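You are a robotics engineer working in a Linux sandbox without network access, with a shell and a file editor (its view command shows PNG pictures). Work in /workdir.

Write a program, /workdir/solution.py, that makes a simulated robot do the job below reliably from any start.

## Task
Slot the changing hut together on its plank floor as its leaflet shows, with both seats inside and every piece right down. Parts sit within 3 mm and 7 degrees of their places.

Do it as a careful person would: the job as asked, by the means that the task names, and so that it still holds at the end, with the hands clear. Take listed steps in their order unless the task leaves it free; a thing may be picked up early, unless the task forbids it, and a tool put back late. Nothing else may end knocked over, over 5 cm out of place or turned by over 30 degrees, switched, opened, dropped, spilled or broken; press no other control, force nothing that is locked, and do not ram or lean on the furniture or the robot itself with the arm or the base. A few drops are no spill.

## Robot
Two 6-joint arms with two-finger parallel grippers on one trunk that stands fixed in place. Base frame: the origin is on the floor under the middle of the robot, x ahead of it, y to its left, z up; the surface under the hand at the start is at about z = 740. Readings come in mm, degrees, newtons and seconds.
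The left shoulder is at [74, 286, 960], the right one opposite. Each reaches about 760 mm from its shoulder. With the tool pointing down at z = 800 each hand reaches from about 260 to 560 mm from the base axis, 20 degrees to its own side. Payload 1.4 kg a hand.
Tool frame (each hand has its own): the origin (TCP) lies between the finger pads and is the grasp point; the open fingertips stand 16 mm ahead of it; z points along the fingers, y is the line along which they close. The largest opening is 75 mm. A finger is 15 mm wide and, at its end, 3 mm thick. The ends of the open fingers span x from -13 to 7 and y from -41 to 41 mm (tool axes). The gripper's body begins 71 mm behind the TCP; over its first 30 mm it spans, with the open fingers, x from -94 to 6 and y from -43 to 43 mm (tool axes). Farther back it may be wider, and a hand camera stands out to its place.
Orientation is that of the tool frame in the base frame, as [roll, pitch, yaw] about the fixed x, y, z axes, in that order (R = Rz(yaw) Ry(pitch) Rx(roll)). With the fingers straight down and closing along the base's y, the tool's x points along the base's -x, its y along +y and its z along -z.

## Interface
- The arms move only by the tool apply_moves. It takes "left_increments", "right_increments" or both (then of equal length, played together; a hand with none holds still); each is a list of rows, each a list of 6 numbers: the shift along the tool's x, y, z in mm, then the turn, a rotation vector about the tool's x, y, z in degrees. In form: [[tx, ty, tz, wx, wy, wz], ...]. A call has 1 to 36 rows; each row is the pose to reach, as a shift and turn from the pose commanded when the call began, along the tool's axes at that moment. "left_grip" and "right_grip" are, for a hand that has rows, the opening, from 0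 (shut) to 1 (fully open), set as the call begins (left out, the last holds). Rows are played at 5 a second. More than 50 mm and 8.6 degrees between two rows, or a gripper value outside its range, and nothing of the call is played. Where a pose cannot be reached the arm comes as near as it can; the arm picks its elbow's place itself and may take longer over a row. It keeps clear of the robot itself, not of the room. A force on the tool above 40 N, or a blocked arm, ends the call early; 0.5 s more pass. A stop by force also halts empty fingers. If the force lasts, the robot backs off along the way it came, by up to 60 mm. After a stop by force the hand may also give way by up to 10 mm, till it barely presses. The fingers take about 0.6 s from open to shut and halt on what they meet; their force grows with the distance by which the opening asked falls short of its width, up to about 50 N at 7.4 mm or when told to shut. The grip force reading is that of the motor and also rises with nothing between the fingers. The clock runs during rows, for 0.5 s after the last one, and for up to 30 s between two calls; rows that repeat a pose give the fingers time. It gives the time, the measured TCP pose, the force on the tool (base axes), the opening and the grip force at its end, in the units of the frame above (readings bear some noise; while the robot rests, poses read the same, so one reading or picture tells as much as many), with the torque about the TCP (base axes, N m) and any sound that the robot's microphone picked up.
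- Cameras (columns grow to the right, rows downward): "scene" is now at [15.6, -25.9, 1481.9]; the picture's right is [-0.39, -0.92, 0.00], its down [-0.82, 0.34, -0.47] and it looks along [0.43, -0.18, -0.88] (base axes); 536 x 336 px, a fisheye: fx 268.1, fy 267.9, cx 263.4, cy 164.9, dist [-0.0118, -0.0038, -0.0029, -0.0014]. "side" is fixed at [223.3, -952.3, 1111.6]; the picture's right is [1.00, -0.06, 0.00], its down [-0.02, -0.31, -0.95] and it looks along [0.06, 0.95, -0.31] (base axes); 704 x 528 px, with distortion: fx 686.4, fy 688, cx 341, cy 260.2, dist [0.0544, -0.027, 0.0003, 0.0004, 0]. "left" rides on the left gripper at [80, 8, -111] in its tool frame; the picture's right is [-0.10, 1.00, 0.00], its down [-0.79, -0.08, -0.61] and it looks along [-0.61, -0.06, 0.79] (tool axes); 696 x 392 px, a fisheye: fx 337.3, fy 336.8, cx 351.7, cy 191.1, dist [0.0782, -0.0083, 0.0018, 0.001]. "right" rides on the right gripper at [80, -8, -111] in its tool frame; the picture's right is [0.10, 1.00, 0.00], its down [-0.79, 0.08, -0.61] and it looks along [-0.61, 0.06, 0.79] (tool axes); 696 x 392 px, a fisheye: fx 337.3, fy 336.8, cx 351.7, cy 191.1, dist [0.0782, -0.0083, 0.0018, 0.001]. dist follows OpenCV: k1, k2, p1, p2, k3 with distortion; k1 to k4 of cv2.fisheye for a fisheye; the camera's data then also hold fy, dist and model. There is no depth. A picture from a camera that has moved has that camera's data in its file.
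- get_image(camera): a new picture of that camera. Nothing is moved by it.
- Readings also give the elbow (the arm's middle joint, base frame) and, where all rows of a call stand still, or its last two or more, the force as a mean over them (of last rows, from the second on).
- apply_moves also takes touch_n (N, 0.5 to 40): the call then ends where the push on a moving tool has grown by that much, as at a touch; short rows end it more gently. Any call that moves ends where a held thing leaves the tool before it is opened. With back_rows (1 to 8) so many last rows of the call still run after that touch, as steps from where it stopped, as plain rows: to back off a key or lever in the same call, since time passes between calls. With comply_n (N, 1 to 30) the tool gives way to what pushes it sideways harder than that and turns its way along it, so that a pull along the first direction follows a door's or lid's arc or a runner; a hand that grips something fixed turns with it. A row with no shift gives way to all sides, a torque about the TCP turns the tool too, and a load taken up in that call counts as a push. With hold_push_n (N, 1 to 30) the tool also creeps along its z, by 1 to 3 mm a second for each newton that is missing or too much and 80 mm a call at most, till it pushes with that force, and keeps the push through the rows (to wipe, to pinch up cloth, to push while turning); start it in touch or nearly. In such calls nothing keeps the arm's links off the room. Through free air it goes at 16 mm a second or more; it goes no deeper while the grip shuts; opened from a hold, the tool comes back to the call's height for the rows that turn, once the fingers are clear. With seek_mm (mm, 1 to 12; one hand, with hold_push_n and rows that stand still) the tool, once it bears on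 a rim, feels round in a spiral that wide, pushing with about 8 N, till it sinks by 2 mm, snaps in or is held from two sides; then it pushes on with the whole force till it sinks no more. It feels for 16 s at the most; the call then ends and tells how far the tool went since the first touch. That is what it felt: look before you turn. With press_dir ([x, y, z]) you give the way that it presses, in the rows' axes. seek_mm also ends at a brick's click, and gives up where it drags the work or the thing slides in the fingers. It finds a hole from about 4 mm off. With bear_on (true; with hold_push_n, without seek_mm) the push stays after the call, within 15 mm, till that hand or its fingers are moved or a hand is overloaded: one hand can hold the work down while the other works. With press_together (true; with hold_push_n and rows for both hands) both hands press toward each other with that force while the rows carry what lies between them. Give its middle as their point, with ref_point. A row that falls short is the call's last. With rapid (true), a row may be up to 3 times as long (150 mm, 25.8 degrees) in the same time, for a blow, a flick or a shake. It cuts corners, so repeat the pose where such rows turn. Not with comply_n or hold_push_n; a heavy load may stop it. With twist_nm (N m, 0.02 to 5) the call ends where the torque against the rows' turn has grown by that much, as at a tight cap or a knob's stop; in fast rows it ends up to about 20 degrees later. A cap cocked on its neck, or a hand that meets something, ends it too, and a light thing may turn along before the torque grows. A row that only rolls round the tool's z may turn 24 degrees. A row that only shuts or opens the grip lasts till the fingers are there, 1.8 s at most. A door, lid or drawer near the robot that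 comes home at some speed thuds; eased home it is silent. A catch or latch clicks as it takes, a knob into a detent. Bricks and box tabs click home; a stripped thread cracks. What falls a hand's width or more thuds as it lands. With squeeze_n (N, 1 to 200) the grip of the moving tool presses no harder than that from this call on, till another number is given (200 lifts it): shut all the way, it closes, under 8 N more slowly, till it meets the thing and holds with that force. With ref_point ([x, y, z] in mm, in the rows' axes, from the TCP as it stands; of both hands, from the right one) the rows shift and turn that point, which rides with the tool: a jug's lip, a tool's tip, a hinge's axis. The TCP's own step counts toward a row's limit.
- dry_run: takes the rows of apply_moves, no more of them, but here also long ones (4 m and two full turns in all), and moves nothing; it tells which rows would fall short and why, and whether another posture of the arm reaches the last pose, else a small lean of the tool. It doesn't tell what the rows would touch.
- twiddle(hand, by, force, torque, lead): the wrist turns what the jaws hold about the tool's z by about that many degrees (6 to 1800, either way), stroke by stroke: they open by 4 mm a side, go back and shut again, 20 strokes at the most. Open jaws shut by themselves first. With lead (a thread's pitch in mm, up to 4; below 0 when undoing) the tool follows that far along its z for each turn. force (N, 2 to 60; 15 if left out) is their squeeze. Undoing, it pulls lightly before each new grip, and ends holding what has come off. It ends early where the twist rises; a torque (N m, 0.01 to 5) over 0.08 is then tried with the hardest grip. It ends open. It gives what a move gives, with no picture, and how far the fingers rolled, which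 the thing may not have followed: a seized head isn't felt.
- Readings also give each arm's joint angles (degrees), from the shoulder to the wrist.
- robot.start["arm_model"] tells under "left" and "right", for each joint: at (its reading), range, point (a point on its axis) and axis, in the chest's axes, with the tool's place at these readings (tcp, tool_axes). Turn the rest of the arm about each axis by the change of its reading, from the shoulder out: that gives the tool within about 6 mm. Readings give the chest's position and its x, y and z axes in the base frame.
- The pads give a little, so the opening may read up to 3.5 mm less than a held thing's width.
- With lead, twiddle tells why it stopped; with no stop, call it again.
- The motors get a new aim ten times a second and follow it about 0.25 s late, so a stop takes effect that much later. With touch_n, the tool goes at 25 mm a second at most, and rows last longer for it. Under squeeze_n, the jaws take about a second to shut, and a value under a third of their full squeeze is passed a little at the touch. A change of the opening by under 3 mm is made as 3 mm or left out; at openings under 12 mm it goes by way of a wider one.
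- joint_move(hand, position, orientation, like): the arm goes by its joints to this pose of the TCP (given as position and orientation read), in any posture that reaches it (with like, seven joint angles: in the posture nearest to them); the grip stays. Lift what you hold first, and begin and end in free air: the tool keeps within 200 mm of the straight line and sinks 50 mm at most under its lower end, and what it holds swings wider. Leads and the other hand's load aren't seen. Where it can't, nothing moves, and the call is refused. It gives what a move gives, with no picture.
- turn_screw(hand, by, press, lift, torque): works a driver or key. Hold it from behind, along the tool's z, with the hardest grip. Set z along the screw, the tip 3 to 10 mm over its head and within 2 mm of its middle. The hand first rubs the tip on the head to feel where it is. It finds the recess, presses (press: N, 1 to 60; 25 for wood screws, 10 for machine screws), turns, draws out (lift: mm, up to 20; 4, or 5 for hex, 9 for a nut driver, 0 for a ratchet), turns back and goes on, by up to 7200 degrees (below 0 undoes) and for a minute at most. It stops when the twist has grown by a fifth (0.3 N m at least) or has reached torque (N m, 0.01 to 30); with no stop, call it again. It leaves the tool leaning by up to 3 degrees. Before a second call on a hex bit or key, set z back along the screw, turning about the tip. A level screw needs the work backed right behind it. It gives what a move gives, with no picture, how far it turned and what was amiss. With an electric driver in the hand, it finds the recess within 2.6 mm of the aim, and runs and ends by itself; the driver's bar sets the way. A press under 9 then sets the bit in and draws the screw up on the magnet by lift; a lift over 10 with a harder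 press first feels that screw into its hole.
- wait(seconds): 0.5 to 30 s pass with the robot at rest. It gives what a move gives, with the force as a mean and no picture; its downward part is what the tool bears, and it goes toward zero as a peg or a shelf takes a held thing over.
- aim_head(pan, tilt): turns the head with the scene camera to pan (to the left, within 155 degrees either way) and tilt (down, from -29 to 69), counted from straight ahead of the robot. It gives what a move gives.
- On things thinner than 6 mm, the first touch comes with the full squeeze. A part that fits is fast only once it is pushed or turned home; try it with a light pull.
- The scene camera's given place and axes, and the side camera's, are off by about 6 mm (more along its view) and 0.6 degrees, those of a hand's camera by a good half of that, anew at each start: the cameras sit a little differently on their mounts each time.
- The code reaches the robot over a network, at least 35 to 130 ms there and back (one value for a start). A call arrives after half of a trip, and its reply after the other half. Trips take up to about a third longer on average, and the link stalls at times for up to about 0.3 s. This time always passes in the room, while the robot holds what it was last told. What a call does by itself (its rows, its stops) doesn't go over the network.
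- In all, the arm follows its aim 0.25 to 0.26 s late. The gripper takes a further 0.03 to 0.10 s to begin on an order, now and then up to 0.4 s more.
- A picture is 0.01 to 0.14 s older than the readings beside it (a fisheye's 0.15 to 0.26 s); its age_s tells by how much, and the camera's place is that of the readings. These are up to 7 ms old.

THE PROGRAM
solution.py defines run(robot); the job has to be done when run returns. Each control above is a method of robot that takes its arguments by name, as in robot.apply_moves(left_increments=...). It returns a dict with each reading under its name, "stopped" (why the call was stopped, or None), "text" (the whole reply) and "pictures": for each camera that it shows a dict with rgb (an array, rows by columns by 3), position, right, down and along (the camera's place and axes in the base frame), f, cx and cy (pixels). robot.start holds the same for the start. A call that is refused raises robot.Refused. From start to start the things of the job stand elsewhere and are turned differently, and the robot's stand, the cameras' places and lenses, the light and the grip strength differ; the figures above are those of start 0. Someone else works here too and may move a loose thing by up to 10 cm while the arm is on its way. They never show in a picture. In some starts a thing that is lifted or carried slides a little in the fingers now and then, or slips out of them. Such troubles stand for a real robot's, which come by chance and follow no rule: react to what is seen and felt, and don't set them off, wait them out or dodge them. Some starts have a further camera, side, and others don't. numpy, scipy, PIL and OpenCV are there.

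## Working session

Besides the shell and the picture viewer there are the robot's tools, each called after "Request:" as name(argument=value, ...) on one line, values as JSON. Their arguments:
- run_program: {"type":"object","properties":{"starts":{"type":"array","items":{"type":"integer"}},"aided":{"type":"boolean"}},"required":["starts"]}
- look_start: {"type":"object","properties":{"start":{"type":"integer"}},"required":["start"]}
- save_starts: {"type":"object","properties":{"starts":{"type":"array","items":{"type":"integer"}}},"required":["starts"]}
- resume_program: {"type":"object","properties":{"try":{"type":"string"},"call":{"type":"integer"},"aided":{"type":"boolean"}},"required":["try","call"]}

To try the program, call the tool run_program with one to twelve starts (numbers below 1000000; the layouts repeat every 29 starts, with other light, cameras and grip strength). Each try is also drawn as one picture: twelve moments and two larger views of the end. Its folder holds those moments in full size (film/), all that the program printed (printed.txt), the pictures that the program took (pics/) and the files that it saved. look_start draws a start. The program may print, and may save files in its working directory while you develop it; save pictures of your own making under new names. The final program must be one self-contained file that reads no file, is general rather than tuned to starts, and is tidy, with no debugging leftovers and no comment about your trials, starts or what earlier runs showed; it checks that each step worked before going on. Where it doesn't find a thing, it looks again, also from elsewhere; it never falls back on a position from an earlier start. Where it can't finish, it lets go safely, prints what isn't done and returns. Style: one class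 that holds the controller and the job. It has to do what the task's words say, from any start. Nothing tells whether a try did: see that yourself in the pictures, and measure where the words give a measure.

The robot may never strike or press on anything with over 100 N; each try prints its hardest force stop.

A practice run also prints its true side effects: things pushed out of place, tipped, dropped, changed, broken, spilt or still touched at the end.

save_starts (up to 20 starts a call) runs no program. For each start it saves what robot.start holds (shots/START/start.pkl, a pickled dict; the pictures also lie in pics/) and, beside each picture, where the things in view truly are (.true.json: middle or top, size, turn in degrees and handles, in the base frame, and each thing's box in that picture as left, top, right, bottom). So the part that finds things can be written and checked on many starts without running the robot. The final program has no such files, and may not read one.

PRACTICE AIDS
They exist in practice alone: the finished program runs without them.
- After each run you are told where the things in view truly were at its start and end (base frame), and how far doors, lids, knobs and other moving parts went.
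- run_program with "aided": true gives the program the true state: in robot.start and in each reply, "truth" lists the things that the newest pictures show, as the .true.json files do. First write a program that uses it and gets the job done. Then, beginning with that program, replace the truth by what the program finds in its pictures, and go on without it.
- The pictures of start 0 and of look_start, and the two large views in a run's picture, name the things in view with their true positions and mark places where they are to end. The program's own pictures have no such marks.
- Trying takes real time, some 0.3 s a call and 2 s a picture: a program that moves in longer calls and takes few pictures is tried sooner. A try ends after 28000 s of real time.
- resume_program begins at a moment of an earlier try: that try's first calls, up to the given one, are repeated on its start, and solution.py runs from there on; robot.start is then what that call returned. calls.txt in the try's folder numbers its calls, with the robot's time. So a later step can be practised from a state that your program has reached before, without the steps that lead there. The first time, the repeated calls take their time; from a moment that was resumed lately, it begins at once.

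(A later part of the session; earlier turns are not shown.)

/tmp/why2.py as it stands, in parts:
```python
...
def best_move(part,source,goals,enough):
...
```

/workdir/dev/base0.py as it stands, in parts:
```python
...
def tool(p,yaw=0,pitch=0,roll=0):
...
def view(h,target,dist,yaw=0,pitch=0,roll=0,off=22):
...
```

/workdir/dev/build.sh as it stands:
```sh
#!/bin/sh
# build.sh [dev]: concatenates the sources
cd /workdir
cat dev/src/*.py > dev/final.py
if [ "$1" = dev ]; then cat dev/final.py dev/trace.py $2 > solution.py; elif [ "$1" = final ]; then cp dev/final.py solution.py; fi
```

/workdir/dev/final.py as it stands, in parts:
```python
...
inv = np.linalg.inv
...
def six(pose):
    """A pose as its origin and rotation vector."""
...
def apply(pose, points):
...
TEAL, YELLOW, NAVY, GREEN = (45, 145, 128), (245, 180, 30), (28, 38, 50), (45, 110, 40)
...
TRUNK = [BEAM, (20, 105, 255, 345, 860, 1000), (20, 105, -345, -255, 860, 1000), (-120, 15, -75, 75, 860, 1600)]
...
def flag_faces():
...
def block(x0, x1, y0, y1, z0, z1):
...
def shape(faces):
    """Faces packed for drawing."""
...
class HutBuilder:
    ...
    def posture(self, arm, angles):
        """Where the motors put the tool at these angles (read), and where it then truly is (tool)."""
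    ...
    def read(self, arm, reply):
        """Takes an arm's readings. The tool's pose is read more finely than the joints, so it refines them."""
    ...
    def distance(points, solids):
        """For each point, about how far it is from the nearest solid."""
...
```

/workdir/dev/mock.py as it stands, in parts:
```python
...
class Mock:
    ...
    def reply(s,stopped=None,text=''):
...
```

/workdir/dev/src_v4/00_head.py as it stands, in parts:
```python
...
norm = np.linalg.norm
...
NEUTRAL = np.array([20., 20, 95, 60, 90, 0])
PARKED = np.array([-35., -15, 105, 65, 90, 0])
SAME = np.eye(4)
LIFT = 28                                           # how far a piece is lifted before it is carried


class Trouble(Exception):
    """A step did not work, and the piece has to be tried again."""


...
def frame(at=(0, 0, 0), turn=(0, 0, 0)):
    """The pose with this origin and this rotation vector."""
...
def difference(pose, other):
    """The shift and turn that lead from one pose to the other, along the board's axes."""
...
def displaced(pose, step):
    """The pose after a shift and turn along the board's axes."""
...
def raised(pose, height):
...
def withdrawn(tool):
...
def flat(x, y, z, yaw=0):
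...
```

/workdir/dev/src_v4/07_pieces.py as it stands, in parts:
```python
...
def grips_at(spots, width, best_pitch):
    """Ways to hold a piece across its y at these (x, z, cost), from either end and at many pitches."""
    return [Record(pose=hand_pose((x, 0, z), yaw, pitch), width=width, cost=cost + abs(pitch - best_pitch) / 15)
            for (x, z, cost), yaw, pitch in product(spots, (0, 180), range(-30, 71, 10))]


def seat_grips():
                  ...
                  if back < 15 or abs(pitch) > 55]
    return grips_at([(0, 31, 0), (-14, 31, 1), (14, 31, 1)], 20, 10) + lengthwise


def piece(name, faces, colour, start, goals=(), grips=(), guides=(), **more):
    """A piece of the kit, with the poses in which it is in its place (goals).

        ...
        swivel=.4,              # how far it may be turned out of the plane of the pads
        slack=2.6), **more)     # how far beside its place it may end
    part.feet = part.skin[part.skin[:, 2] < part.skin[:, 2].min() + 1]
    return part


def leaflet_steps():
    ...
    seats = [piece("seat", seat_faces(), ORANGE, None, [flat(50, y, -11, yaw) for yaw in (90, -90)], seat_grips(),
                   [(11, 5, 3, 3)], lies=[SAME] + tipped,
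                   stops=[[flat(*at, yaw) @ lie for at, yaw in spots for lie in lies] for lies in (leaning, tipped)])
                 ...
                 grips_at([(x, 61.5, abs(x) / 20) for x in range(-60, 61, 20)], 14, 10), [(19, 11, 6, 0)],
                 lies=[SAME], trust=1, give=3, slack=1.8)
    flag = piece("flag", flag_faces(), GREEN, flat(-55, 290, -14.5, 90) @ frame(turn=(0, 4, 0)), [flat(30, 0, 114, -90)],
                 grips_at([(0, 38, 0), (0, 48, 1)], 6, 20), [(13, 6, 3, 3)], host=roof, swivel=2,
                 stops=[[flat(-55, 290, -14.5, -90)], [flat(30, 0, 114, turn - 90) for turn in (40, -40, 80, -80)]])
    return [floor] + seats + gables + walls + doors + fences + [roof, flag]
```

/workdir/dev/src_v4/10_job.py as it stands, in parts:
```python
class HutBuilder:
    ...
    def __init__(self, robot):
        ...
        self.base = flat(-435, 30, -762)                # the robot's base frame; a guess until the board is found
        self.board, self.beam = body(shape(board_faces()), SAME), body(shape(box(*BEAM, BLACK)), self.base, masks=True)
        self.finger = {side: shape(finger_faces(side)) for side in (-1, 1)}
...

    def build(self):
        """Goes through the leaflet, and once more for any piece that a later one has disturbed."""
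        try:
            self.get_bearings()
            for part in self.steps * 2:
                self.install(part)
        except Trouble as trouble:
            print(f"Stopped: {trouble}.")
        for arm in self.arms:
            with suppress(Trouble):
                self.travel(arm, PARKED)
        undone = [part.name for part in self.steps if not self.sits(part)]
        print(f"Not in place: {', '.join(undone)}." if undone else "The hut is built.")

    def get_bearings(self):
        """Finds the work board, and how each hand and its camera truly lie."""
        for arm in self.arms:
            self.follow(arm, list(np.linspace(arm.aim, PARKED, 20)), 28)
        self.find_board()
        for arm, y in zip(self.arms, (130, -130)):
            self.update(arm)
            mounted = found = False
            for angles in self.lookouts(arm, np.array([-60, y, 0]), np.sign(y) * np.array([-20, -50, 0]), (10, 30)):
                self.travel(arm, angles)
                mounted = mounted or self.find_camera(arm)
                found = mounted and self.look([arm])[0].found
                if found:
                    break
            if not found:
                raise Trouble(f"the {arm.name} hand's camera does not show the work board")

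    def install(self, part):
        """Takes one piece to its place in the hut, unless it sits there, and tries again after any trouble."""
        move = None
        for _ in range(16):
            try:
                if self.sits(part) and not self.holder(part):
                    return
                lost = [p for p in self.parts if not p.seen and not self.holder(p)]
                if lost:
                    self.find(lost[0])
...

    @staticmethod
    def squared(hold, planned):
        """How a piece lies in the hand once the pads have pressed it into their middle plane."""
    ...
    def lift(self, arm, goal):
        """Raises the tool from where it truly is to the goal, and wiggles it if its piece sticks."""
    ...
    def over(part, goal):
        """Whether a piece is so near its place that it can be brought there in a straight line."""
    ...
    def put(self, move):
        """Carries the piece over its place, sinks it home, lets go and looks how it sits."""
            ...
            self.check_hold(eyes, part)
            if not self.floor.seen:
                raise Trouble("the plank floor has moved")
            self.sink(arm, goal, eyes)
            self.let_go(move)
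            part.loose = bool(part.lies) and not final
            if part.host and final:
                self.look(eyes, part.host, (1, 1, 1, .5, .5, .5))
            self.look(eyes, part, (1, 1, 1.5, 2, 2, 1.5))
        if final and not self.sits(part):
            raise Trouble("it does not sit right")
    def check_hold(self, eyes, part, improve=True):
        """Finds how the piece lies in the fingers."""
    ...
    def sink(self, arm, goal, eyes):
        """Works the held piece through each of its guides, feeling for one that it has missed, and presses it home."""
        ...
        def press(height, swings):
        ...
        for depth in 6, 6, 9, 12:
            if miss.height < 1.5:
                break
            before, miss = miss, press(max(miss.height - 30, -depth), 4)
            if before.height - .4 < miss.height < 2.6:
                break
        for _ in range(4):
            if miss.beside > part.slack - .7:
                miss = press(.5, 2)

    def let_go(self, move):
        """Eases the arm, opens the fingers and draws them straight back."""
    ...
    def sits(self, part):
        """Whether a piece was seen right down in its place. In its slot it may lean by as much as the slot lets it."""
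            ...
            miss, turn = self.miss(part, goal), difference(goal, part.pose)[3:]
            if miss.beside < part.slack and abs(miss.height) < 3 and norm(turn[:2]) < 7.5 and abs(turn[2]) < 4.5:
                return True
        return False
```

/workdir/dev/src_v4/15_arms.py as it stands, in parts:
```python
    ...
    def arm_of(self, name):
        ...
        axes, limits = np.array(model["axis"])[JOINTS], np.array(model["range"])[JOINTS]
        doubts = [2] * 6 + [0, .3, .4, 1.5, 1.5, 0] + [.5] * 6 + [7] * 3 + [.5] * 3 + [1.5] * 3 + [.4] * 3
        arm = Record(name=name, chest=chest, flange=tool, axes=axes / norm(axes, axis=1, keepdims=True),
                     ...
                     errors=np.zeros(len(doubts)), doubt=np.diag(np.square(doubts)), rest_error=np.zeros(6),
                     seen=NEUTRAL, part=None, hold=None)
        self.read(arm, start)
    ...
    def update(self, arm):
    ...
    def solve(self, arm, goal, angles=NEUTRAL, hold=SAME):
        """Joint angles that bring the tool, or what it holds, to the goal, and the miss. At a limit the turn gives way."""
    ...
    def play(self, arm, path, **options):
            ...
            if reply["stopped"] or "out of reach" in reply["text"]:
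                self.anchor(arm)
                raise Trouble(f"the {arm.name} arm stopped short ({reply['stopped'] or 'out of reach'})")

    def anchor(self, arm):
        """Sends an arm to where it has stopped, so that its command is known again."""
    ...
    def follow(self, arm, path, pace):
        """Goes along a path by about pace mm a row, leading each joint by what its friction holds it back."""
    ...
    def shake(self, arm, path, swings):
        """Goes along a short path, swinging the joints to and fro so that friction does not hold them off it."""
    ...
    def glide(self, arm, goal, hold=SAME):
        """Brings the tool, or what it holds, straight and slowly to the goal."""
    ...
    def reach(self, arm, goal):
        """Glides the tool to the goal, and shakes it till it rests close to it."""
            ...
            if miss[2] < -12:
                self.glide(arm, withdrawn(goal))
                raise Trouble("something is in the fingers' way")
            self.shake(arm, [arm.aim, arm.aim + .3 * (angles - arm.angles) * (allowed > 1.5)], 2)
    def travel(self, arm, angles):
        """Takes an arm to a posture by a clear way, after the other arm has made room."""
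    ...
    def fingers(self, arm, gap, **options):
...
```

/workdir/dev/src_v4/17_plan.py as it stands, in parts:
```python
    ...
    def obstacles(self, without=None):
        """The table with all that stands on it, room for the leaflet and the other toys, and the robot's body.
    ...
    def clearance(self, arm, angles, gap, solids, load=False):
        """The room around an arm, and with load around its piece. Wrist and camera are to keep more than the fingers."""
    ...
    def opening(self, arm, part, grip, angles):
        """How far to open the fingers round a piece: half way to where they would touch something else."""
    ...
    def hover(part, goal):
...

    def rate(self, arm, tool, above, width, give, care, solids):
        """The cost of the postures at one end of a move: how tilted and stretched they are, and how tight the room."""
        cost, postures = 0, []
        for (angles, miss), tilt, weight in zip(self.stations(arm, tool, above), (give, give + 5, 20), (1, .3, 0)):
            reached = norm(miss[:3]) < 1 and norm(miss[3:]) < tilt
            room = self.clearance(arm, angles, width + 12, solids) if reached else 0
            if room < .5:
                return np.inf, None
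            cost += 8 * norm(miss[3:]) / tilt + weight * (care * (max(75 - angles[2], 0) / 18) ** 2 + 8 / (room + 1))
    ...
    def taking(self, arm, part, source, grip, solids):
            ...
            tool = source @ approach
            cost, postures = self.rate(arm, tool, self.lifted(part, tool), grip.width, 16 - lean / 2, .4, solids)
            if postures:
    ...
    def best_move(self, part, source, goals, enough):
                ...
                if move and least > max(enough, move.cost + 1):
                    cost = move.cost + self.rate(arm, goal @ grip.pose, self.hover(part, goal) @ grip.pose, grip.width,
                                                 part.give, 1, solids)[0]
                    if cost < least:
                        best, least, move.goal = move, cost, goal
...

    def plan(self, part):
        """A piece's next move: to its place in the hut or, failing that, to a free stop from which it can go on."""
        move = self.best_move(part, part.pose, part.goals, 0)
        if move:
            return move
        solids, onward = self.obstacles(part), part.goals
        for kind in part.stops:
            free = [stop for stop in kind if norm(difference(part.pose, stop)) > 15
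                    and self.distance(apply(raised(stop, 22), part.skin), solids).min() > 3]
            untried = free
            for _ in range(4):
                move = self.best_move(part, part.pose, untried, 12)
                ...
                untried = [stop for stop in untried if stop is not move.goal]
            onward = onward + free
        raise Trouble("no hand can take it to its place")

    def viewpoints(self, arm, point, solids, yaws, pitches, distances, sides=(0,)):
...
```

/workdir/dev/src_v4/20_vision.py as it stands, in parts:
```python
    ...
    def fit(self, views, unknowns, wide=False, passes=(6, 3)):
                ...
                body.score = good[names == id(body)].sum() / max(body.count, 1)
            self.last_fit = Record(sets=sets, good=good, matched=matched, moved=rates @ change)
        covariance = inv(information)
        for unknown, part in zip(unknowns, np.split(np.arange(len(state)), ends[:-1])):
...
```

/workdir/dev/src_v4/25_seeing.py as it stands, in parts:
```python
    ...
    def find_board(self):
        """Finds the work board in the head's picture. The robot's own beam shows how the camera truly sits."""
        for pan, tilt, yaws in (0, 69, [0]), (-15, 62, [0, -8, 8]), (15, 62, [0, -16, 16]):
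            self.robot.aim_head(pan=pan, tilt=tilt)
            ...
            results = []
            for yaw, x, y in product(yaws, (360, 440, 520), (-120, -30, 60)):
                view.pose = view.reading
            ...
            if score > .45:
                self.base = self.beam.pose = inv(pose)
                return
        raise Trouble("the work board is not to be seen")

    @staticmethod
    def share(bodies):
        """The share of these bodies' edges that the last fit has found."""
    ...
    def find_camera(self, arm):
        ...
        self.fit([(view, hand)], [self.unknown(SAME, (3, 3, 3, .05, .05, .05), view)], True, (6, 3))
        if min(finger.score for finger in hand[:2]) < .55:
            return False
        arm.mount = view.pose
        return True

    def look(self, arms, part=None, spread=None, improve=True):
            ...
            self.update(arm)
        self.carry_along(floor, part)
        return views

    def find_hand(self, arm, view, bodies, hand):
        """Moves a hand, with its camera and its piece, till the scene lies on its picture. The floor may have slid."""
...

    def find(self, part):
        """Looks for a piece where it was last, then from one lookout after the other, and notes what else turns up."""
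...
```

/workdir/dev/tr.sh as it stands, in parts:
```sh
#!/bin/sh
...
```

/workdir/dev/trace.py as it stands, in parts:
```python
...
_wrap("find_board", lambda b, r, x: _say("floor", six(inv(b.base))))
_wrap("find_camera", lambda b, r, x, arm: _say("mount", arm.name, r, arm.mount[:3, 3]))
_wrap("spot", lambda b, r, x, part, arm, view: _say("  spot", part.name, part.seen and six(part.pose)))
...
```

```bash
cd /workdir; cat > /tmp/own.py <<'E'
import sys; sys.argv=['x']
exec(open('/workdir/dev/vis.py').read().split("if __name__")[0])
import glob
for run,ns in (('016_start39',(69,70,71,74,75)),('016_start40',(18,19,24,69,70)),('016_start37',None),('016_start33',None)):
    L=load(run); i=next(i for i,e in enumerate(L['log']) if e['kind']=='look'); b,e=restore(L,i)
    best=[]
    for e in L['log']:
        if e['kind']!='call' or e['name']!='apply_moves': continue
        for arm in b.arms:
            if arm.name+'_increments' not in e['args']: continue
            b.read(arm,e['r']); po=b.posture(arm,arm.angles); T=inv(b.base)@po.read
            hand=np.vstack([p+(0,s*arm.gap/2,0) for s,p in b.finger_skin.items()]+[b.palm_skin])
            P=apply(T,hand); d=b.distance(P,[b.beam.shape.planes]); k=d.argmin()
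            links=np.vstack([np.linspace(*po.points[i:i+2],8) for i in (2,3)]); dl=b.distance(apply(inv(b.base),links),[block(*x) for x in TRUNK]).min()
            ua=np.vstack([po.points[0],np.linspace(*po.points[1:3],14)]); du=cdist(apply(po.read,hand),ua).min()
            row=(round(d.min(),1),e['n'],arm.name,round(arm.gap),hand[k],P[k],'links',round(dl),'upper',round(du),arm.angles.round(),len(e['args'][arm.name+'_increments']))
            if ns and e['n'] in ns: print(run,*row)
            best.append(row)
    print(run,'nearest'); [print('   ',*r) for r in sorted(best,key=lambda r:r[0])[:3]]
E
python3 /tmp/own.py; dev/tr.sh 016_start39 "PLAN c6[0-9]" "DONE" 200 | head -30
```

```text
016_start39 87.5 69 right 75 [ 104.0  -22.0 -104.0] [ 248.5 -176.1  943.4] links 161 upper 175 [ 11.0  32.0 109.0  52.0  77.0  38.0] 3
016_start39 4.7 70 right 75 [-92.5  61.4 -55.8] [ 165.5 -163.0  864.7] links 104 upper 172 [  50.0    2.0  142.0   30.0  103.0 -102.0] 36
016_start39 2.8 71 right 75 [-93.7  61.8 -59.9] [ 163.3 -161.2  862.8] links 103 upper 172 [  50.0    3.0  142.0   28.0  103.0 -102.0] 3
016_start39 2.7 75 right 75 [-93.7  61.8 -59.9] [ 163.7 -161.5  862.2] links 103 upper 172 [  50.0    4.0  142.0   28.0  103.0 -102.0] 11
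016_start39 nearest
    2.6 73 right 75 [-93.7  61.8 -59.9] [ 163.6 -161.4  862.4] links 103 upper 172 [  50.0    4.0  142.0   28.0  103.0 -102.0] 3
    2.7 75 right 75 [-93.7  61.8 -59.9] [ 163.7 -161.5  862.2] links 103 upper 172 [  50.0    4.0  142.0   28.0  103.0 -102.0] 11
    2.8 71 right 75 [-93.7  61.8 -59.9] [ 163.3 -161.2  862.8] links 103 upper 172 [  50.0    3.0  142.0   28.0  103.0 -102.0] 3
016_start40 8.4 19 left 58 [ 6.0 33.2  6.2] [ 169.4 -118.3  791.7] links 115 upper 249 [ 62.0  47.0  86.0  45.0  74.0 101.0] 11
016_start40 6.3 24 left 58 [ 6.0 33.2  6.2] [ 167.3 -121.4  793.2] links 116 upper 250 [ 62.0  47.0  86.0  44.0  73.0 101.0] 12
016_start40 3.0 70 right 32 [  6.0 -20.4  -1.2] [ 164.0 -299.1  788.3] links 134 upper 109 [ -6.0  26.0 138.0  43.0  91.0  40.0] 12
016_start40 nearest
    0.8 72 right 40 [  6.0 -24.4  -1.2] [ 161.8 -301.2  789.4] links 134 upper 109 [ -6.0  26.0 138.0  43.0  91.0  40.0] 3
    3.0 70 right 32 [  6.0 -20.4  -1.2] [ 164.0 -299.1  788.3] links 134 upper 109 [ -6.0  26.0 138.0  43.0  91.0  40.0] 12
    6.0 32 left 32 [  6.0 -52.0 -61.0] [ 167.0 -160.2  856.3] links 113 upper 221 [65.0 58.0 67.0 49.0 70.0 18.0] 12
016_start37 nearest
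    5.1 429 right 33 [-94.0 -52.0 -80.3] [166.1 317.3 848.7] links 74 upper 243 [  77.0   78.0   29.0   50.0  106.0 -112.0] 17
    6.1 430 right 33 [-94.0 -52.0 -80.3] [167.1 321.5 864.4] links 75 upper 243 [  77.0   78.0   27.0   51.0  106.0 -112.0] 17
    6.4 428 right 33 [-94.0 -52.0 -80.3] [167.4 322.2 865.7] links 74 upper 242 [  77.0   78.0   26.0   51.0  106.0 -112.0] 12
016_start33 nearest
    8.4 210 right 64 [  6.0 -54.9 -47.8] [ 169.4 -294.8  818.5] links 97 upper 71 [  9.0  10.0 152.0  24.0  84.0  28.0] 12
    9.9 211 right 64 [  6.0 -54.9 -47.8] [ 170.9 -294.6  818.2] links 97 upper 71 [  9.0  10.0 152.0  24.0  84.0  28.0] 17
    10.1 22 right 75 [  6.0  52.5 -29.0] [ 171.1 -313.6  869.8] links 96 upper 69 [-24.0  -9.0 148.0  43.0  81.0 -37.0] 16
182 PLAN c68 seat right final=False cost 5.8 w46 from [-159.5 -46.4 4.1] y150 p-12 r-0 to [-49.3 0.2 32.1] y0 p63 r-0 (1.2s)
184 route right -> [-170.3 -40.6 62.8] y150 p-12 r-0 top 85 (0.2s)
193 !! 71 None ["right hand out of reach, approached as far as the arm can: row 1 (row 1: the arm would meet the robot's body; short by 4.0 mm and 1.0 degrees)"]
194 TROUBLE The seat: the right arm stopped short (out of reach).
194 PLAN c72 seat right final=False cost 6.5 w46 from [-160.2 -46.0 8.0] y150 p-12 r-0 to [-52.8 0.2 34.0] y0 p63 r-0 (2.5s)
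197 look#62 c74 r 0.88/358,0.97/619 | 0.91/91 moved [0.0 -4.9 -0.6 1.3 0.8 -3.0] togoal [60.8 -86.0 -23.4 -21.6 -115.0 99.4]
199 !! 75 None ["right hand out of reach, approached as far as the arm can: row 1 (row 1: the arm would meet the robot's body; short by 5.0 mm and 1.0 degrees)"]
200 TROUBLE The seat: the right arm stopped short (out of reach).
200 PLAN c76 seat right final=False cost 7.3 w46 from [-158.6 -47.1 9.6] y149 p-10 r-3 to [-49.6 0.1 32.1] y0 p63 r-0 (6.1s)
205 route right -> [-169.6 -44.4 68.5] y149 p-10 r-3 top 85 (0.1s)
207 look#67 c79 r 0.89/384,0.98/605 | 0.93/87 moved [0.1 -0.5 -0.1 0.8 0.5 -3.3] togoal [60.8 -85.9 -22.9 -18.1 -113.4 97.9]
211 glide c80 e150 off [-2.0 -2.2 -1.4] F [0.1 0.5 -0.6]
215 shake c81 e150 off [-1.5 -0.6 -0.9] F [2.6 1.5 -0.6]
216 shut c82 gap 45.2
219 glide c84 e149 off [-0.2 -0.1 -1.3] F [-0.5 0.1 -1.4] togoal [61.8 -97.6 1.0 -18.6 -113.2 98.2]
219 route right -> [-50.4 0.0 59.8] y0 p63 r0 top 85 (0.2s)
227 vantage [-7.8 160.7 208.0] y-105 p25 r0 (2.0s)
237 look#76 c89 l 1.00/157,0.98/672 r 0.96/178,0.85/800 | 0.93/156 inhand [-3.1 -0.2 4.9 -0.8 3.1 1.3] togoal [-1.3 -3.7 26.4 -2.9 0.8 0.9]
240 glide c90 e153 off [-2.3 -1.9 -2.3] F [-0.4 -2.1 0.1] togoal [2.0 -5.4 12.8 -0.6 -0.1 0.1]
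246 shake c91 e152 off [2.5 1.6 5.0] F [-2.1 -0.4 1.3] togoal [-2.0 2.9 0.8 0.9 0.8 -0.1]
246 look#79 c93 l 1.00/142,0.99/622 r 0.97/195,0.97/130 | 0.92/136 inhand [0.8 0.0 0.0 -0.2 -5.0 0.5] togoal [-1.3 5.5 2.0 6.0 1.2 -0.1]
253 shake c94 e149 off [4.4 3.7 6.9] F [0.0 0.0 0.2] togoal [-4.2 4.9 2.3 1.7 1.0 0.1]
253 look#81 c96 l 1.00/151,0.98/616 r 0.97/263,0.91/446 | 0.91/156 inhand [-0.8 -0.1 0.2 0.3 5.5 0.4] togoal [-4.0 2.9 1.6 -3.7 1.4 -0.3]
259 shake c97 e152 off [0.2 0.6 0.2] F [0.7 0.5 -0.1] togoal [-0.8 0.1 0.7 0.1 0.4 -0.1]
259 look#83 c99 l 1.00/142,0.98/638 r 0.96/196,0.99/151 | 0.91/147 inhand [0.9 -0.1 -0.7 0.0 -2.5 -0.0] togoal [0.1 0.6 0.3 2.5 0.5 -0.1]
266 glide c102 e160 off [-2.0 -2.0 -4.1] F [1.0 -0.5 -2.4]
266 look#87 c104 l 1.00/171,0.99/689 r 1.00/297,0.89/317 | 0.92/103 moved [-0.2 -0.6 -2.0 6.7 0.4 -1.5] togoal [0.1 0.1 -1.7 9.2 0.9 -1.5]
274 PLAN c105 seat right final=True cost 0.0 w20 from [-44.0 -0.2 31.0] y88 p11 r3 to [49.8 -34.8 20.0] y-90 p10 r0 (0.3s)
276 route right -> [-41.5 -11.4 89.9] y88 p11 r3 top 90 (0.4s)
282 look#91 c108 r 1.00/244,0.96/1251 | 0.96/69 moved [-0.6 0.2 -0.4 2.2 -1.1 2.0] togoal [35.4 95.1 10.7 -0.5 0.9 -179.6]
```

```bash
cd /workdir; cat > /tmp/e1.py <<'E'
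import sys; sys.path.insert(0,'/workdir/dev')
from sub import sub
H,P,J,A,L,V,S='00_head.py','07_pieces.py','10_job.py','15_arms.py','17_plan.py','20_vision.py','25_seeing.py'
sub(H,'''LIFT = 28                                           # how far a piece is lifted before it is carried


class Trouble(Exception):
    """A step did not work, and the piece has to be tried again."""
''','''LIFT = 28                                           # how far a piece is lifted before it is carried
EASY_REACH = 575                                    # how far ahead a hand can hold a wall without leaning
Trouble = RuntimeError                              # a step did not work, and has to be tried again
''')
# pieces
sub(P,'range(-30, 71, 10))]','range(-30, 71, 5))]')
sub(P,'[(0, 31, 0), (-14, 31, 1), (14, 31, 1)]','[(0, 34, 0), (-14, 34, 1), (14, 34, 1)]')
sub(P,'[(11, 5, 3, 3)]','[(11, 7.5, 3, 3)]')
sub(P,'''        slack=2.6), **more)     # how far beside its place it may end
''','''        play=False,             # its place does not centre it
        slack=(2.6, 4.5),       # how far beside its place it may end, and how far turned
        leeway=0), **more)      # how far the planning eases its limits for it
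''')
sub(P,'give=3, slack=1.8)','give=3, play=True, slack=(2, 4.5))')
sub(P,'''    flag = piece("flag", flag_faces(), GREEN, flat(-55, 290, -14.5, 90) @ frame(turn=(0, 4, 0)), [flat(30, 0, 114, -90)],
                 grips_at([(0, 38, 0), (0, 48, 1)], 6, 20), [(13, 6, 3, 3)], host=roof, swivel=2,
                 stops=[[flat(-55, 290, -14.5, -90)], [flat(30, 0, 114, turn - 90) for turn in (40, -40, 80, -80)]])
''','''    droop = frame(turn=(0, 3.5, 0))     # the flag rests leaning toward its pennant
    flag = piece("flag", flag_faces(), GREEN, flat(-55, 290, -14.5, 90) @ droop, [flat(30, 0, 114, -90) @ droop],
                 grips_at([(0, 38, 0), (0, 48, 1)], 6, 20), [(13, 6, 3, 3)],
                 host=roof, swivel=2, play=True, slack=(2.6, 3.5),
                 stops=[[flat(-55, 290, -14.5, -90)], [flat(30, 0, 114, turn - 90) for turn in (40, -40, 80, -80)]])
''')
# arms
sub(A,'[.5] * 6 + [7] * 3 + [.5] * 3 + [1.5] * 3','[.5] * 6 + [0] * 6 + [1.5] * 3')
sub(A,'seen=NEUTRAL, part=None, hold=None)','seen=NEUTRAL, mounted=False, part=None, hold=None)')
sub(A,'''                self.anchor(arm)
                raise Trouble(f"the {arm.name} arm stopped short ({reply['stopped'] or 'out of reach'})")
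''','''                short = norm(difference(self.posture(arm, arm.aim).tool, arm.tool)[:3])
                self.anchor(arm)
                if reply["stopped"] or short > 15:
                    raise Trouble(f"the {arm.name} arm stopped short ({reply['stopped'] or 'out of reach'})")
''')
sub(V,'''            self.last_fit = Record(sets=sets, good=good, matched=matched, moved=rates @ change)
''','')
# planning
sub(L,'''    def rate(self, arm, tool, above, width, give, care, solids):
        """The cost of the postures at one end of a move: how tilted and stretched they are, and how tight the room."""
        cost, postures = 0, []
        for (angles, miss), tilt, weight in zip(self.stations(arm, tool, above), (give, give + 5, 20), (1, .3, 0)):
            reached = norm(miss[:3]) < 1 and norm(miss[3:]) < tilt
            room = self.clearance(arm, angles, width + 12, solids) if reached else 0
            if room < .5:
''','''    def rate(self, arm, part, tool, above, width, give, care, solids):
        """The cost of the postures at one end of a move: how tilted and stretched they are, and how tight the room."""
        cost, postures = 0, []
        for (angles, miss), tilt, weight in zip(self.stations(arm, tool, above), (give, give + 5, 20), (1, .3, 0)):
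            reached = norm(miss[:3]) < 1 and norm(miss[3:]) < tilt + part.leeway
            room = self.clearance(arm, angles, width + 12, solids) + part.leeway if reached else 0
            if room < .5:
''')
sub(L,'self.rate(arm, tool, self.lifted','self.rate(arm, part, tool, self.lifted')
sub(L,'''                    cost = move.cost + self.rate(arm, goal @ grip.pose, self.hover(part, goal) @ grip.pose, grip.width,
                                                 part.give, 1, solids)[0]
''','''                    tool, above = goal @ grip.pose, self.hover(part, goal) @ grip.pose
                    cost = move.cost + self.rate(arm, part, tool, above, grip.width, part.give, 1, solids)[0]
''')
sub(L,'''    def plan(self, part):
        """A piece's next move: to its place in the hut or, failing that, to a free stop from which it can go on."""
        move =''','''    def plan(self, part):
        """A piece's next move, with as little leeway as will do."""
        for part.leeway in 0, 1.5, 3, 5:
            move = self.next_move(part)
            if move:
                return move
        raise Trouble("no hand can take it to its place")

    def next_move(self, part):
        """A move to the piece's place in the hut or, failing that, to a free stop from which it can go on; else None."""
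        move =''')
sub(L,'''            for _ in range(4):
                move = self.best_move(part, part.pose, untried, 12)
                if not move:
                    break
                if self''','''            while move := self.best_move(part, part.pose, untried, 12):
                if self''')
sub(L,'''            onward = onward + free
        raise Trouble("no hand can take it to its place")
''','''            onward = onward + free
        return None
''')
# seeing
sub(S,'''        for pan, tilt, yaws in (0, 69, [0]), (-15, 62, [0, -8, 8]), (15, 62, [0, -16, 16]):''','''        for pan, tilt, turn in (0, 69, 6), (-15, 62, 12), (15, 62, 18):''')
sub(S,'product(yaws, (360, 440, 520), (-120, -30, 60))','product((0, -turn, turn), (360, 440, 520), (-120, -30, 60))')
sub(S,'''                self.base = self.beam.pose = inv(pose)
                return
''','''                self.base = self.beam.pose = inv(pose)
                for arm in self.arms:
                    arm.doubt = arm.doubt + np.diag(np.square([0] * 18 + [7] * 3 + [.5] * 3 + [0] * 6))
                    self.update(arm)
                return
''')
sub(S,'''        if min(finger.score for finger in hand[:2]) < .55:
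            return False
        arm.mount = view.pose
        return True
''','''        if min(finger.score for finger in hand[:2]) > .55:
            arm.mount, arm.mounted = view.pose, True
''')
sub(S,'''        self.carry_along(floor, part)
        return views
''','''        self.carry_along(floor, part)
        self.lost = not all(view.found for view in views)
        return views
''')
sub(S,'''    def find(self, part):''','''    def survey(self):
        """Finds each piece whose place is not known."""
        for part in self.parts:
            if not part.seen and not self.holder(part):
                self.find(part)

    def find(self, part):''')
E
python3 /tmp/e1.py
python3 - <<'E'
s=open('/workdir/dev/src/10_job.py').read()
a=s.index('    def build(self):'); b=s.index('    @staticmethod\n    def squared')
new='''    def build(self):
        """Goes through the leaflet, and again for any piece that a later one has disturbed."""
        try:
            for arm in self.arms:
                self.follow(arm, list(np.linspace(arm.aim, PARKED, 20)), 28)
            self.get_bearings()
            self.draw_nearer()
            for part in self.steps * 3:
                self.install(part)
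        except Trouble as trouble:
            print(f"Stopped: {trouble}.")
        for arm in self.arms:
            with suppress(Trouble):
                self.travel(arm, PARKED)
        undone = [part.name for part in self.steps if not self.sits(part)]
        print(f"Not in place: {', '.join(undone)}." if undone else "The hut is built.")

    def get_bearings(self):
        """Finds the work board, and how each free hand and its camera truly lie."""
        for arm in self.arms:
            self.travel(arm, PARKED)
        self.find_board()
        for arm, side in zip(self.arms, (1, -1)):
            if arm.part:
                continue
            for angles in self.lookouts(arm, np.array([-60, 130 * side, 0]), side * np.array([-20, -50, 0]), (10, 30)):
                self.travel(arm, angles)
                if not arm.mounted:
                    self.find_camera(arm)
                if arm.mounted and self.look([arm])[0].found:
                    break
            else:
                raise Trouble(f"the {arm.name} hand's camera does not show the work board")

    def draw_nearer(self):
        """If the back wall's rack is out of easy reach, draws the board's end a little nearer by the wall in front."""
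        arm, (back, front) = self.arms[1], [part for part in self.steps if part.name.endswith("wall")]
        way = min((inv(self.base) @ back.pose)[0, 3] - EASY_REACH, 44)
        if way < 15:
            return
        self.survey()
        moves = [self.taking(arm, front, front.pose, grip, self.obstacles(front)) for grip in grips_at([(0, 50, 0)], 3, 20)]
        if not any(moves):
            return
        move = min(filter(None, moves), key=lambda move: move.cost)
        with suppress(Trouble):
            self.grasp(move)
            start = aim = arm.tool
            for _ in range(5):
                rest = way + difference(start, arm.tool)[0]
                if rest > 4:
                    aim = frame((-min(rest, 30), 0, 0)) @ aim
                    self.glide(arm, aim)
        if arm.part:
            self.base = self.beam.pose = frame(-difference(start, arm.tool)[:3]) @ self.base
            self.let_go(move)
        front.pose, front.seen = move.source, False
        self.get_bearings()

    def install(self, part):
        """Takes one piece to its place in the hut, unless it sits there, and tries again after any trouble."""
        move = None
        for _ in range(16):
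            try:
                self.survey()
                if not self.holder(part):
                    if self.sits(part):
                        return
                    move = self.plan(part)
                    self.pick(move)
                self.put(move)
            except Trouble as trouble:
                print(f"The {part.name}: {trouble}.")
                part.troubles.append(str(trouble))
                hopeless = part.troubles.count(str(trouble)) >= 4
                if self.lost:
                    with suppress(Trouble):
                        self.get_bearings()
                if move:
                    self.recover(move, hopeless or len(part.troubles) % 2 == 0)
                if hopeless:
                    break
        if self.holder(part):
            self.recover(move, True)
        if not self.sits(part):
            raise Trouble(f"the {part.name} would not go in")

    def holder(self, part):
        return next((arm for arm in self.arms if arm.part is part), None)

    def recover(self, move, put_back):
        """Counts a trouble against the grip, feels whether the piece is still held, and may return it to where it was."""
        arm, part = move.arm, move.part
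        move.grip.cost += 1.5
        with suppress(Trouble):
            if arm.part:
                self.fingers(arm, 0)
                if arm.gap < .8:
                    arm.part, part.seen = None, False
            if arm.part and put_back:
                self.put(Record(arm=arm, part=part, grip=move.grip, goal=move.source))
        with suppress(Trouble):
            if arm.part and put_back:
                self.let_go(move)

    def check_scene(self):
        if self.lost or not self.floor.seen:
            raise Trouble("the work board or the plank floor has moved")

    def grasp(self, move):
        """Looks at the piece from close by and takes hold of it, gently at first."""
        arm, part, grip = move.arm, move.part, move.grip
        self.fingers(arm, self.opening(arm, part, grip, move.postures[0]))
        self.travel(arm, move.postures[2])
        self.look([arm], part, (3, 3, 1.5, 1, 1, 3) if part.loose else (.3, .3, .3, 1.5, part.swivel, part.swivel))
        self.check_scene()
        if part.loose and not part.seen or norm(difference(move.source, part.pose)) > 12:
            raise Trouble("it is no longer where it was seen")
        try:
            self.reach(arm, part.pose @ move.approach)
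            for force in 7, 200:
                self.fingers(arm, 0, squeeze_n=force)
            if not max(.8, grip.width - 4) < arm.gap < grip.width + 2:
                raise Trouble("the fingers missed it")
        except Trouble:
            part.seen = False
            self.let_go(move)
            raise
        arm.part, arm.hold = part, self.squared(inv(arm.tool) @ part.pose, inv(grip.pose))

    def pick(self, move):
        """Takes hold of the piece and lifts it, unless it only has to be set right."""
        self.grasp(move)
        if not self.over(move.part, move.goal):
            self.lift(move.arm, self.lifted(move.part, move.arm.tool))

'''
s=s[:a]+new+s[b:]
def rep(a,b):
    global s
    assert s.count(a)==1,a; s=s.replace(a,b)
rep('''        self.board, self.beam =''','''        self.lost = False                               # the last look did not show the board where it was thought to be
        self.board, self.beam =''')
rep('''            if not self.floor.seen:
                raise Trouble("the plank floor has moved")
            self.sink(arm, goal, eyes)
            self.let_go(move)
''','''            self.check_scene()
            self.sink(arm, goal, eyes)
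            if part.play and final:
                self.centre(arm, goal, eyes)
            self.let_go(move)
''')
rep('''            self.look(eyes, part, (1, 1, 1.5, 2, 2, 1.5))
''','''            self.look(eyes, part, (1, 1, 1.5, 2.5, 2.5, 1 + 2 * part.swivel))
        for guest in self.steps:
            if guest.host is part and self.over(guest, guest.goals[0]):
                guest.seen = False
''')
rep('''            if miss.height < 1.5:
                break
''','''            tips = apply(arm.tool, [(-6, 0, 16), (6, 0, 16)])[:, 2].min() - self.ground(*arm.tool[:2, 3])
            if min(miss.height, tips) < 1.5:
                break
''')
rep('''        for _ in range(4):
            if miss.beside > part.slack - .7:
                miss = press(.5, 2)
''','''
    def centre(self, arm, goal, eyes):
        """Centres a piece that has play in its place, aiming beyond it by some of what the arm has fallen short."""
        part, aim = arm.part, raised(goal, .5)
        for share in 0, .6, .5, .4, .4:
            miss = difference(part.pose, goal)
            if norm(miss[:2]) < 1.2 and abs(miss[5]) < 1.5:
                return
            aim = displaced(aim, share * miss * (1, 1, 0, 0, 0, 1))
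            self.shake(arm, [arm.aim, self.solve(arm, aim, arm.aim, arm.hold)[0]], 2)
            self.check_hold(eyes, part, False)
''')
rep('''                self.glide(arm, withdrawn(goal))
''' if False else '''            if miss.beside < part.slack and abs(miss.height) < 3 and norm(turn[:2]) < 7.5 and abs(turn[2]) < 4.5:
''','''            if np.less((miss.beside, abs(turn[2]), abs(miss.height), norm(turn[:2])), (*part.slack, 3, 7.5)).all():
''')
open('/workdir/dev/src/10_job.py','w').write(s)
import sys; sys.path.insert(0,'/workdir/dev')
from sub import sub
sub('15_arms.py','''                self.glide(arm, withdrawn(goal))
''','')
E
sed -i 's/_say("mount", arm.name, r, /_say("mount", arm.name, arm.mounted, /' dev/trace.py
cat >> dev/trace.py <<'E'
_wrap("grasp", None, lambda b, m: (setattr(_T, "move", m), hasattr(m, "goal") or (setattr(m, "goal", m.source), _say("PULL", _ang(m.source @ m.grip.pose)))))
_wrap("get_bearings", None, lambda b: _say("BEARINGS"))
_wrap("centre", None, lambda b, *a: _say("  centre"))
E
dev/build.sh dev; time python3 /tmp/why2.py 016_start38 41 2 2>&1 | cut -c1-220 | tail -30
```

```text
[[0.14, -0.09, -0.99], [0.99, 0.01, 0.14], [0.0, -1.0, 0.09]]
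bm [-183.6 -180.2  -11.8  -68.9  -60.1   65.5] 2 0 None 1
bm [-183.6 -180.2  -11.8  -68.9  -60.1   65.5] 108 12 None 2
bm [-183.6 -180.2  -11.8  -68.9  -60.1   65.5] 72 12 ('right', np.float64(6.9), '[-207.2 -176.9   -3.9] y-8 p-20 r0', '[-155.7  -48.1   -0.1] y-30 p-20 r-0', array([-135.0,  -60.0,   -8.0,  -76.5,  -44.2,   48.2])) 1
bm [-135.0  -60.0   -8.0  -76.5  -44.2   48.2] 110 99 None 1
bm [-183.6 -180.2  -11.8  -68.9  -60.1   65.5] 71 12 ('right', np.float64(6.9), '[-207.2 -176.9   -3.9] y-8 p-20 r0', '[-158.8  -60.0   -0.1] y-0 p-20 r-0', array([-135.0,  -60.0,   -8.0,  -65.6,  -65.6,   71.6])) 1
bm [-135.0  -60.0   -8.0  -65.6  -65.6   71.6] 110 99 None 1
bm [-183.6 -180.2  -11.8  -68.9  -60.1   65.5] 70 12 ('right', np.float64(6.9), '[-207.2 -176.9   -3.9] y-8 p-20 r0', '[-155.7  -71.9   -0.1] y30 p-20 r0', array([-135.0,  -60.0,   -8.0,  -49.7,  -86.1,   93.9])) 1
bm [-135.0  -60.0   -8.0  -49.7  -86.1   93.9] 110 99 None 1
bm [-183.6 -180.2  -11.8  -68.9  -60.1   65.5] 69 12 ('right', np.float64(6.9), '[-207.2 -176.9   -3.9] y-8 p-20 r0', '[-155.7   71.9   -0.1] y-30 p-20 r-0', array([-135.0,   60.0,   -8.0,  -76.5,  -44.2,   48.2])) 1
bm [-135.0   60.0   -8.0  -76.5  -44.2   48.2] 110 99 None 1
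bm [-183.6 -180.2  -11.8  -68.9  -60.1   65.5] 68 12 ('right', np.float64(6.9), '[-207.2 -176.9   -3.9] y-8 p-20 r0', '[-158.8   60.0   -0.1] y-0 p-20 r-0', array([-135.0,   60.0,   -8.0,  -65.6,  -65.6,   71.6])) 1
bm [-135.0   60.0   -8.0  -65.6  -65.6   71.6] 110 99 None 1
bm [-183.6 -180.2  -11.8  -68.9  -60.1   65.5] 67 12 ('right', np.float64(6.9), '[-207.2 -176.9   -3.9] y-8 p-20 r0', '[-155.7   48.1   -0.1] y30 p-20 r0', array([-135.0,   60.0,   -8.0,  -49.7,  -86.1,   93.9])) 1
bm [-135.0   60.0   -8.0  -49.7  -86.1   93.9] 110 99 None 1
bm [-183.6 -180.2  -11.8  -68.9  -60.1   65.5] 66 12 ('right', np.float64(6.8), '[-207.7 -176.9   -3.8] y-8 p-15 r0', '[-135.0  -35.7    0.1] y-90 p-15 r0', array([-135.0,  -60.0,   -8.0,  -85.0,    0.0,    0.0])) 1
bm [-135.0  -60.0   -8.0  -85.0    0.0    0.0] 110 99 ('right', np.float64(8.4), '[-135.0  -32.5    0.1] y90 p-15 r0', '[-44.8   0.3  30.3] y60 p58 r0', array([-45.0,   0.0,   1.7, -11.7,   3.1, -29.9])) 0
real	0m16.847s
user	0m16.608s
sys	0m0.180s
```

```bash
cd /workdir; cat > /tmp/x_pull.py <<'E'
def dev_run(b):
    b.install = lambda part: None
    b.build()
    b.survey()
    _say("wall", six(b.parts[6].pose), six(b.parts[7].pose))
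E
dev/build.sh dev /tmp/x_pull.py
```

```text
(no output)
```

Request:
run_program(starts=[30,32])

```text
start 30: the program ran to its end; ended at 112 s after 38 calls; force stops 0; side effects: none; picture: runs/017_start30/film.png
truly, at the start (base frame, mm): cabin seat middle [359.0, -307.0, 760.0], turned 157.0 degrees; cabin seat middle [334.0, -439.0, 760.0], turned -97.0 degrees; striped gable middle [570.0, 90.0, 809.0], turned 0.0 degrees; striped gable middle [570.0, 140.0, 809.0], turned 0.0 degrees; striped gable middle [570.0, 190.0, 809.0], turned 0.0 degrees; plain cabin wall middle [625.0, -325.0, 787.0], turned -90.0 degrees; doorway wall middle [578.0, -325.0, 787.0], turned -90.0 degrees; pink cabin door middle [455.0, 90.0, 783.0], turned 0.0 degrees; purple cabin door middle [455.0, 140.0, 783.0], turned 0.0 degrees; picket fence middle [375.0, 100.0, 772.0], turned -90.0 degrees; picket fence middle [375.0, 190.0, 772.0], turned -90.0 degrees; cabin roof middle [483.0, -439.0, 776.0], turned -86.0 degrees; pennant flag middle [455.0, 225.0, 779.0], turned 90.0 degrees; plank floor middle [510.0, -80.0, 754.0], turned -90.0 degrees; hut work board middle [490.0, -80.0, 750.0], turned -90.0 degrees
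truly, at the end (base frame, mm): cabin seat middle [325.0, -302.0, 760.0], turned 154.0 degrees; cabin seat middle [293.0, -432.0, 760.0], turned -100.0 degrees; striped gable middle [557.0, 84.0, 809.0], turned -3.0 degrees; striped gable middle [560.0, 134.0, 809.0], turned -3.0 degrees; striped gable middle [563.0, 184.0, 809.0], turned -3.0 degrees; plain cabin wall middle [588.0, -334.0, 787.0], turned -93.0 degrees; doorway wall middle [540.0, -331.0, 787.0], turned -93.0 degrees; pink cabin door middle [443.0, 90.0, 783.0], turned -3.0 degrees; purple cabin door middle [445.0, 140.0, 783.0], turned -3.0 degrees; picket fence middle [363.0, 104.0, 772.0], turned -93.0 degrees; picket fence middle [368.0, 194.0, 772.0], turned -93.0 degrees; cabin roof middle [442.0, -440.0, 776.0], turned -89.0 degrees; pennant flag middle [450.0, 226.0, 778.0], turned 87.0 degrees; plank floor middle [488.0, -83.0, 754.0], turned -93.0 degrees; hut work board middle [468.0, -82.0, 750.0], turned -93.0 degrees; tower staircase middle [625.0, -600.0, 775.0], turned -90.0 degrees
Not in place: seat, seat, gable, gable, gable, plain wall, doorway wall, purple door, pink door, fence, fence, roof, flag.

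start 32: the program ran to its end; ended at 127 s after 41 calls; force stops 0; side effects: none; picture: runs/017_start32/film.png
truly, at the start (base frame, mm): cabin seat middle [336.0, -223.0, 760.0], turned -64.0 degrees; cabin seat middle [343.0, -365.0, 760.0], turned 106.0 degrees; striped gable middle [570.0, 140.0, 809.0], turned 0.0 degrees; striped gable middle [570.0, 190.0, 809.0], turned 0.0 degrees; striped gable middle [570.0, 240.0, 809.0], turned 0.0 degrees; plain cabin wall middle [625.0, -275.0, 787.0], turned -90.0 degrees; doorway wall middle [578.0, -275.0, 787.0], turned -90.0 degrees; pink cabin door middle [455.0, 140.0, 783.0], turned 0.0 degrees; purple cabin door middle [455.0, 190.0, 783.0], turned 0.0 degrees; picket fence middle [375.0, 150.0, 772.0], turned -90.0 degrees; picket fence middle [375.0, 240.0, 772.0], turned -90.0 degrees; cabin roof middle [472.0, -275.0, 776.0], turned -90.0 degrees; pennant flag middle [455.0, 275.0, 779.0], turned 90.0 degrees; plank floor middle [510.0, -30.0, 754.0], turned -90.0 degrees; hut work board middle [490.0, -30.0, 750.0], turned -90.0 degrees
truly, at the end (base frame, mm): cabin seat middle [304.0, -214.0, 760.0], turned -67.0 degrees; cabin seat middle [303.0, -356.0, 760.0], turned 103.0 degrees; striped gable middle [557.0, 137.0, 809.0], turned -3.0 degrees; striped gable middle [560.0, 186.0, 809.0], turned -3.0 degrees; striped gable middle [562.0, 236.0, 809.0], turned -3.0 degrees; plain cabin wall middle [587.0, -281.0, 787.0], turned -93.0 degrees; doorway wall middle [540.0, -278.0, 787.0], turned -93.0 degrees; pink cabin door middle [442.0, 143.0, 783.0], turned -3.0 degrees; purple cabin door middle [445.0, 192.0, 783.0], turned -3.0 degrees; picket fence middle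 [363.0, 157.0, 772.0], turned -93.0 degrees; picket fence middle [368.0, 247.0, 772.0], turned -93.0 degrees; cabin roof middle [437.0, -273.0, 776.0], turned -93.0 degrees; pennant flag middle [449.0, 279.0, 778.0], turned 87.0 degrees; plank floor middle [488.0, -30.0, 754.0], turned -93.0 degrees; hut work board middle [468.0, -29.0, 750.0], turned -93.0 degrees; tower staircase middle [625.0, -550.0, 775.0], turned -90.0 degrees
Not in place: seat, seat, gable, gable, gable, plain wall, doorway wall, purple door, pink door, fence, fence, roof, flag.
```

```bash
cd /workdir; cut -c1-220 runs/017_start30/trace.txt | sed -E 's/  +/ /g'; python3 - <<'E'
import cv2,numpy as np,glob
f=sorted(glob.glob('/workdir/runs/017_start30/film/*'));print(f)
E
```

```text
[ 8| 6] BEARINGS
[ 9| 16] floor [510.1 -77.3 757.1 -0.2 0.1 0.1]
[ 9| 16] route left -> [-121.9 144.3 143.2] y-20 p10 r-0 top 283 (0.1s)
[ 22| 25] mount left True [ 81.3 8.4 -111.5]
[ 22| 28] look#4 c7 l 0.87/436,0.99/585 [ 4.1 9.8 4.6 -1.8 2.0 -0.5]
[ 22| 28] route left -> [-243.5 526.9 279.8] y35 p23 r1 top 280 (0.1s)
[ 28| 31] route right -> [-123.6 -145.1 143.6] y20 p10 r-0 top 280 (0.1s)
[ 32| 35] mount right True [ 81.3 -7.1 -103.2]
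[ 32| 36] look#7 c11 r 0.84/473,1.00/647 [-0.5 4.6 1.3 2.5 -1.4 3.1]
[ 32| 36] FIND seat
[ 34| 37] route right -> [-119.2 -192.9 148.8] y-0 p-10 r0 top 149 (0.0s)
[ 37| 41] look#10 c14 r 0.90/467,1.00/619 [-3.8 -0.4 1.9 0.4 -0.3 0.0]
[ 37| 46] spot seat [-176.5 -358.2 -14.4 0.1 -0.2 83.3]
[ 37| 49] spot seat [-151.4 -226.6 -15.1 0.0 0.0 156.7]
[ 37| 51] spot roof [ -28.5 -357.6 -14.2 0.2 -0.1 93.7]
[ 37| 52] PULL [ 68.0 -245.0 37.0] y-90 p20 r0
[ 37| 52] opening 29.0
[ 50| 58] route right -> [ 67.9 -224.5 93.4] y-91 p20 r3 top 146 (0.1s)
[ 55| 64] look#13 c17 r 0.94/109,0.00/0 [ 1.0 2.2 -1.8 -0.9 0.1 0.3] | 0.67/247 moved [ 0.0 0.8 -0.1 0.9 -0.0 0.0] togoal [ 0.0 0.8 -0.1 0.9 -0.0 0.0]
[ 59| 66] glide c18 e27 off [ 0.4 1.0 -0.3] F [ 0.7 -0.3 0.0]
[ 62| 73] shut c19 gap 2.9
[ 63| 77] shut c20 gap 2.6
[ 65| 84] glide c21 e55 off [23.0 0.4 -0.7] F [ 0.3 0.7 -0.1] togoal [ 0.4 -0.7 -0.5 -5.5 0.0 -0.1]
[ 67| 96] glide c22 e70 off [25.9 -2.8 -1.1] F [ 5.1 -1.0 -0.4] togoal [-3.0 26.0 -0.8 -6.1 0.2 -1.1]
[ 69| 103] glide c23 e75 off [27.0 -3.4 -1.1] F [12.2 -0.6 0.0] togoal [-3.6 34.5 -0.8 -6.4 0.2 -1.6]
[ 70| 106] opening 31.0
[ 74| 110] glide c26 e71 off [-1.9 -0.6 -3.9] F [ 1.8 0.5 -0.7]
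[ 74| 110] BEARINGS
[ 74| 110] route right -> [-198.7 -368.5 280.8] y-39 p27 r-0 top 281 (0.1s)
[ 80| 123] floor [488.0 -80.6 757.0 -0.2 0.1 -2.9]
[ 80| 123] route left -> [-122.5 143.8 143.5] y-20 p10 r-0 top 280 (0.1s)
[ 93| 132] look#26 c31 l 0.92/352,0.99/597 [ 0.3 0.5 0.3 -0.0 0.1 -0.0]
[ 93| 132] route left -> [-249.5 517.7 279.7] y38 p23 r1 top 280 (0.1s)
[ 99| 135] route right -> [-123.5 -145.5 151.7] y20 p10 r0 top 280 (0.1s)
[ 103| 140] look#29 c34 r 0.91/435,0.99/530 [ 0.3 -0.1 -0.7 0.1 0.0 -0.0]
[ 103| 140] route right -> [-199.8 -379.5 280.8] y-36 p27 r-0 top 281 (0.1s)
[ 107| 142] FIND doorway wall
[ 108| 144] route right -> [ 16.5 -237.9 185.9] y-0 p5 r-0 top 284 (0.1s)
[ 112| 148] look#33 c38 r 1.00/308,0.99/929 [ 2.1 0.2 3.0 -0.1 0.3 -0.0] | 0.88/262 moved [-0.2 0.2 -0.3 -4.2 0.3 -0.1] togoal [-0.2 0.2 -0.3 -4.2 0.3 -0.1]
[ 112| 150] spot roof [ -26.9 -358.3 -15.1 -0.0 0.2 93.8]
[ 112| 150] wall [ 115.0 -245.0 -13.0 0.0 0.0 90.0] [ 67.8 -245.2 -13.3 -3.5 -3.1 89.8]
[ 112| 150] END rss 283
['/workdir/runs/017_start30/film/00_0s.png', '/workdir/runs/017_start30/film/01_8s.png', '/workdir/runs/017_start30/film/02_22s.png', '/workdir/runs/017_start30/film/03_28s.png', '/workdir/runs/017_start30/film/04_50s.png', '/workdir/runs/017_start30/film/05_55s.png', '/workdir/runs/017_start30/film/06_67s.png', '/workdir/runs/017_start30/film/07_74s.png', '/workdir/runs/017_start30/film/08_80s.png', '/workdir/runs/017_start30/film/09_93s.png', '/workdir/runs/017_start30/film/10_107s.png', '/workdir/runs/017_start30/film/11_112s.png']
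```

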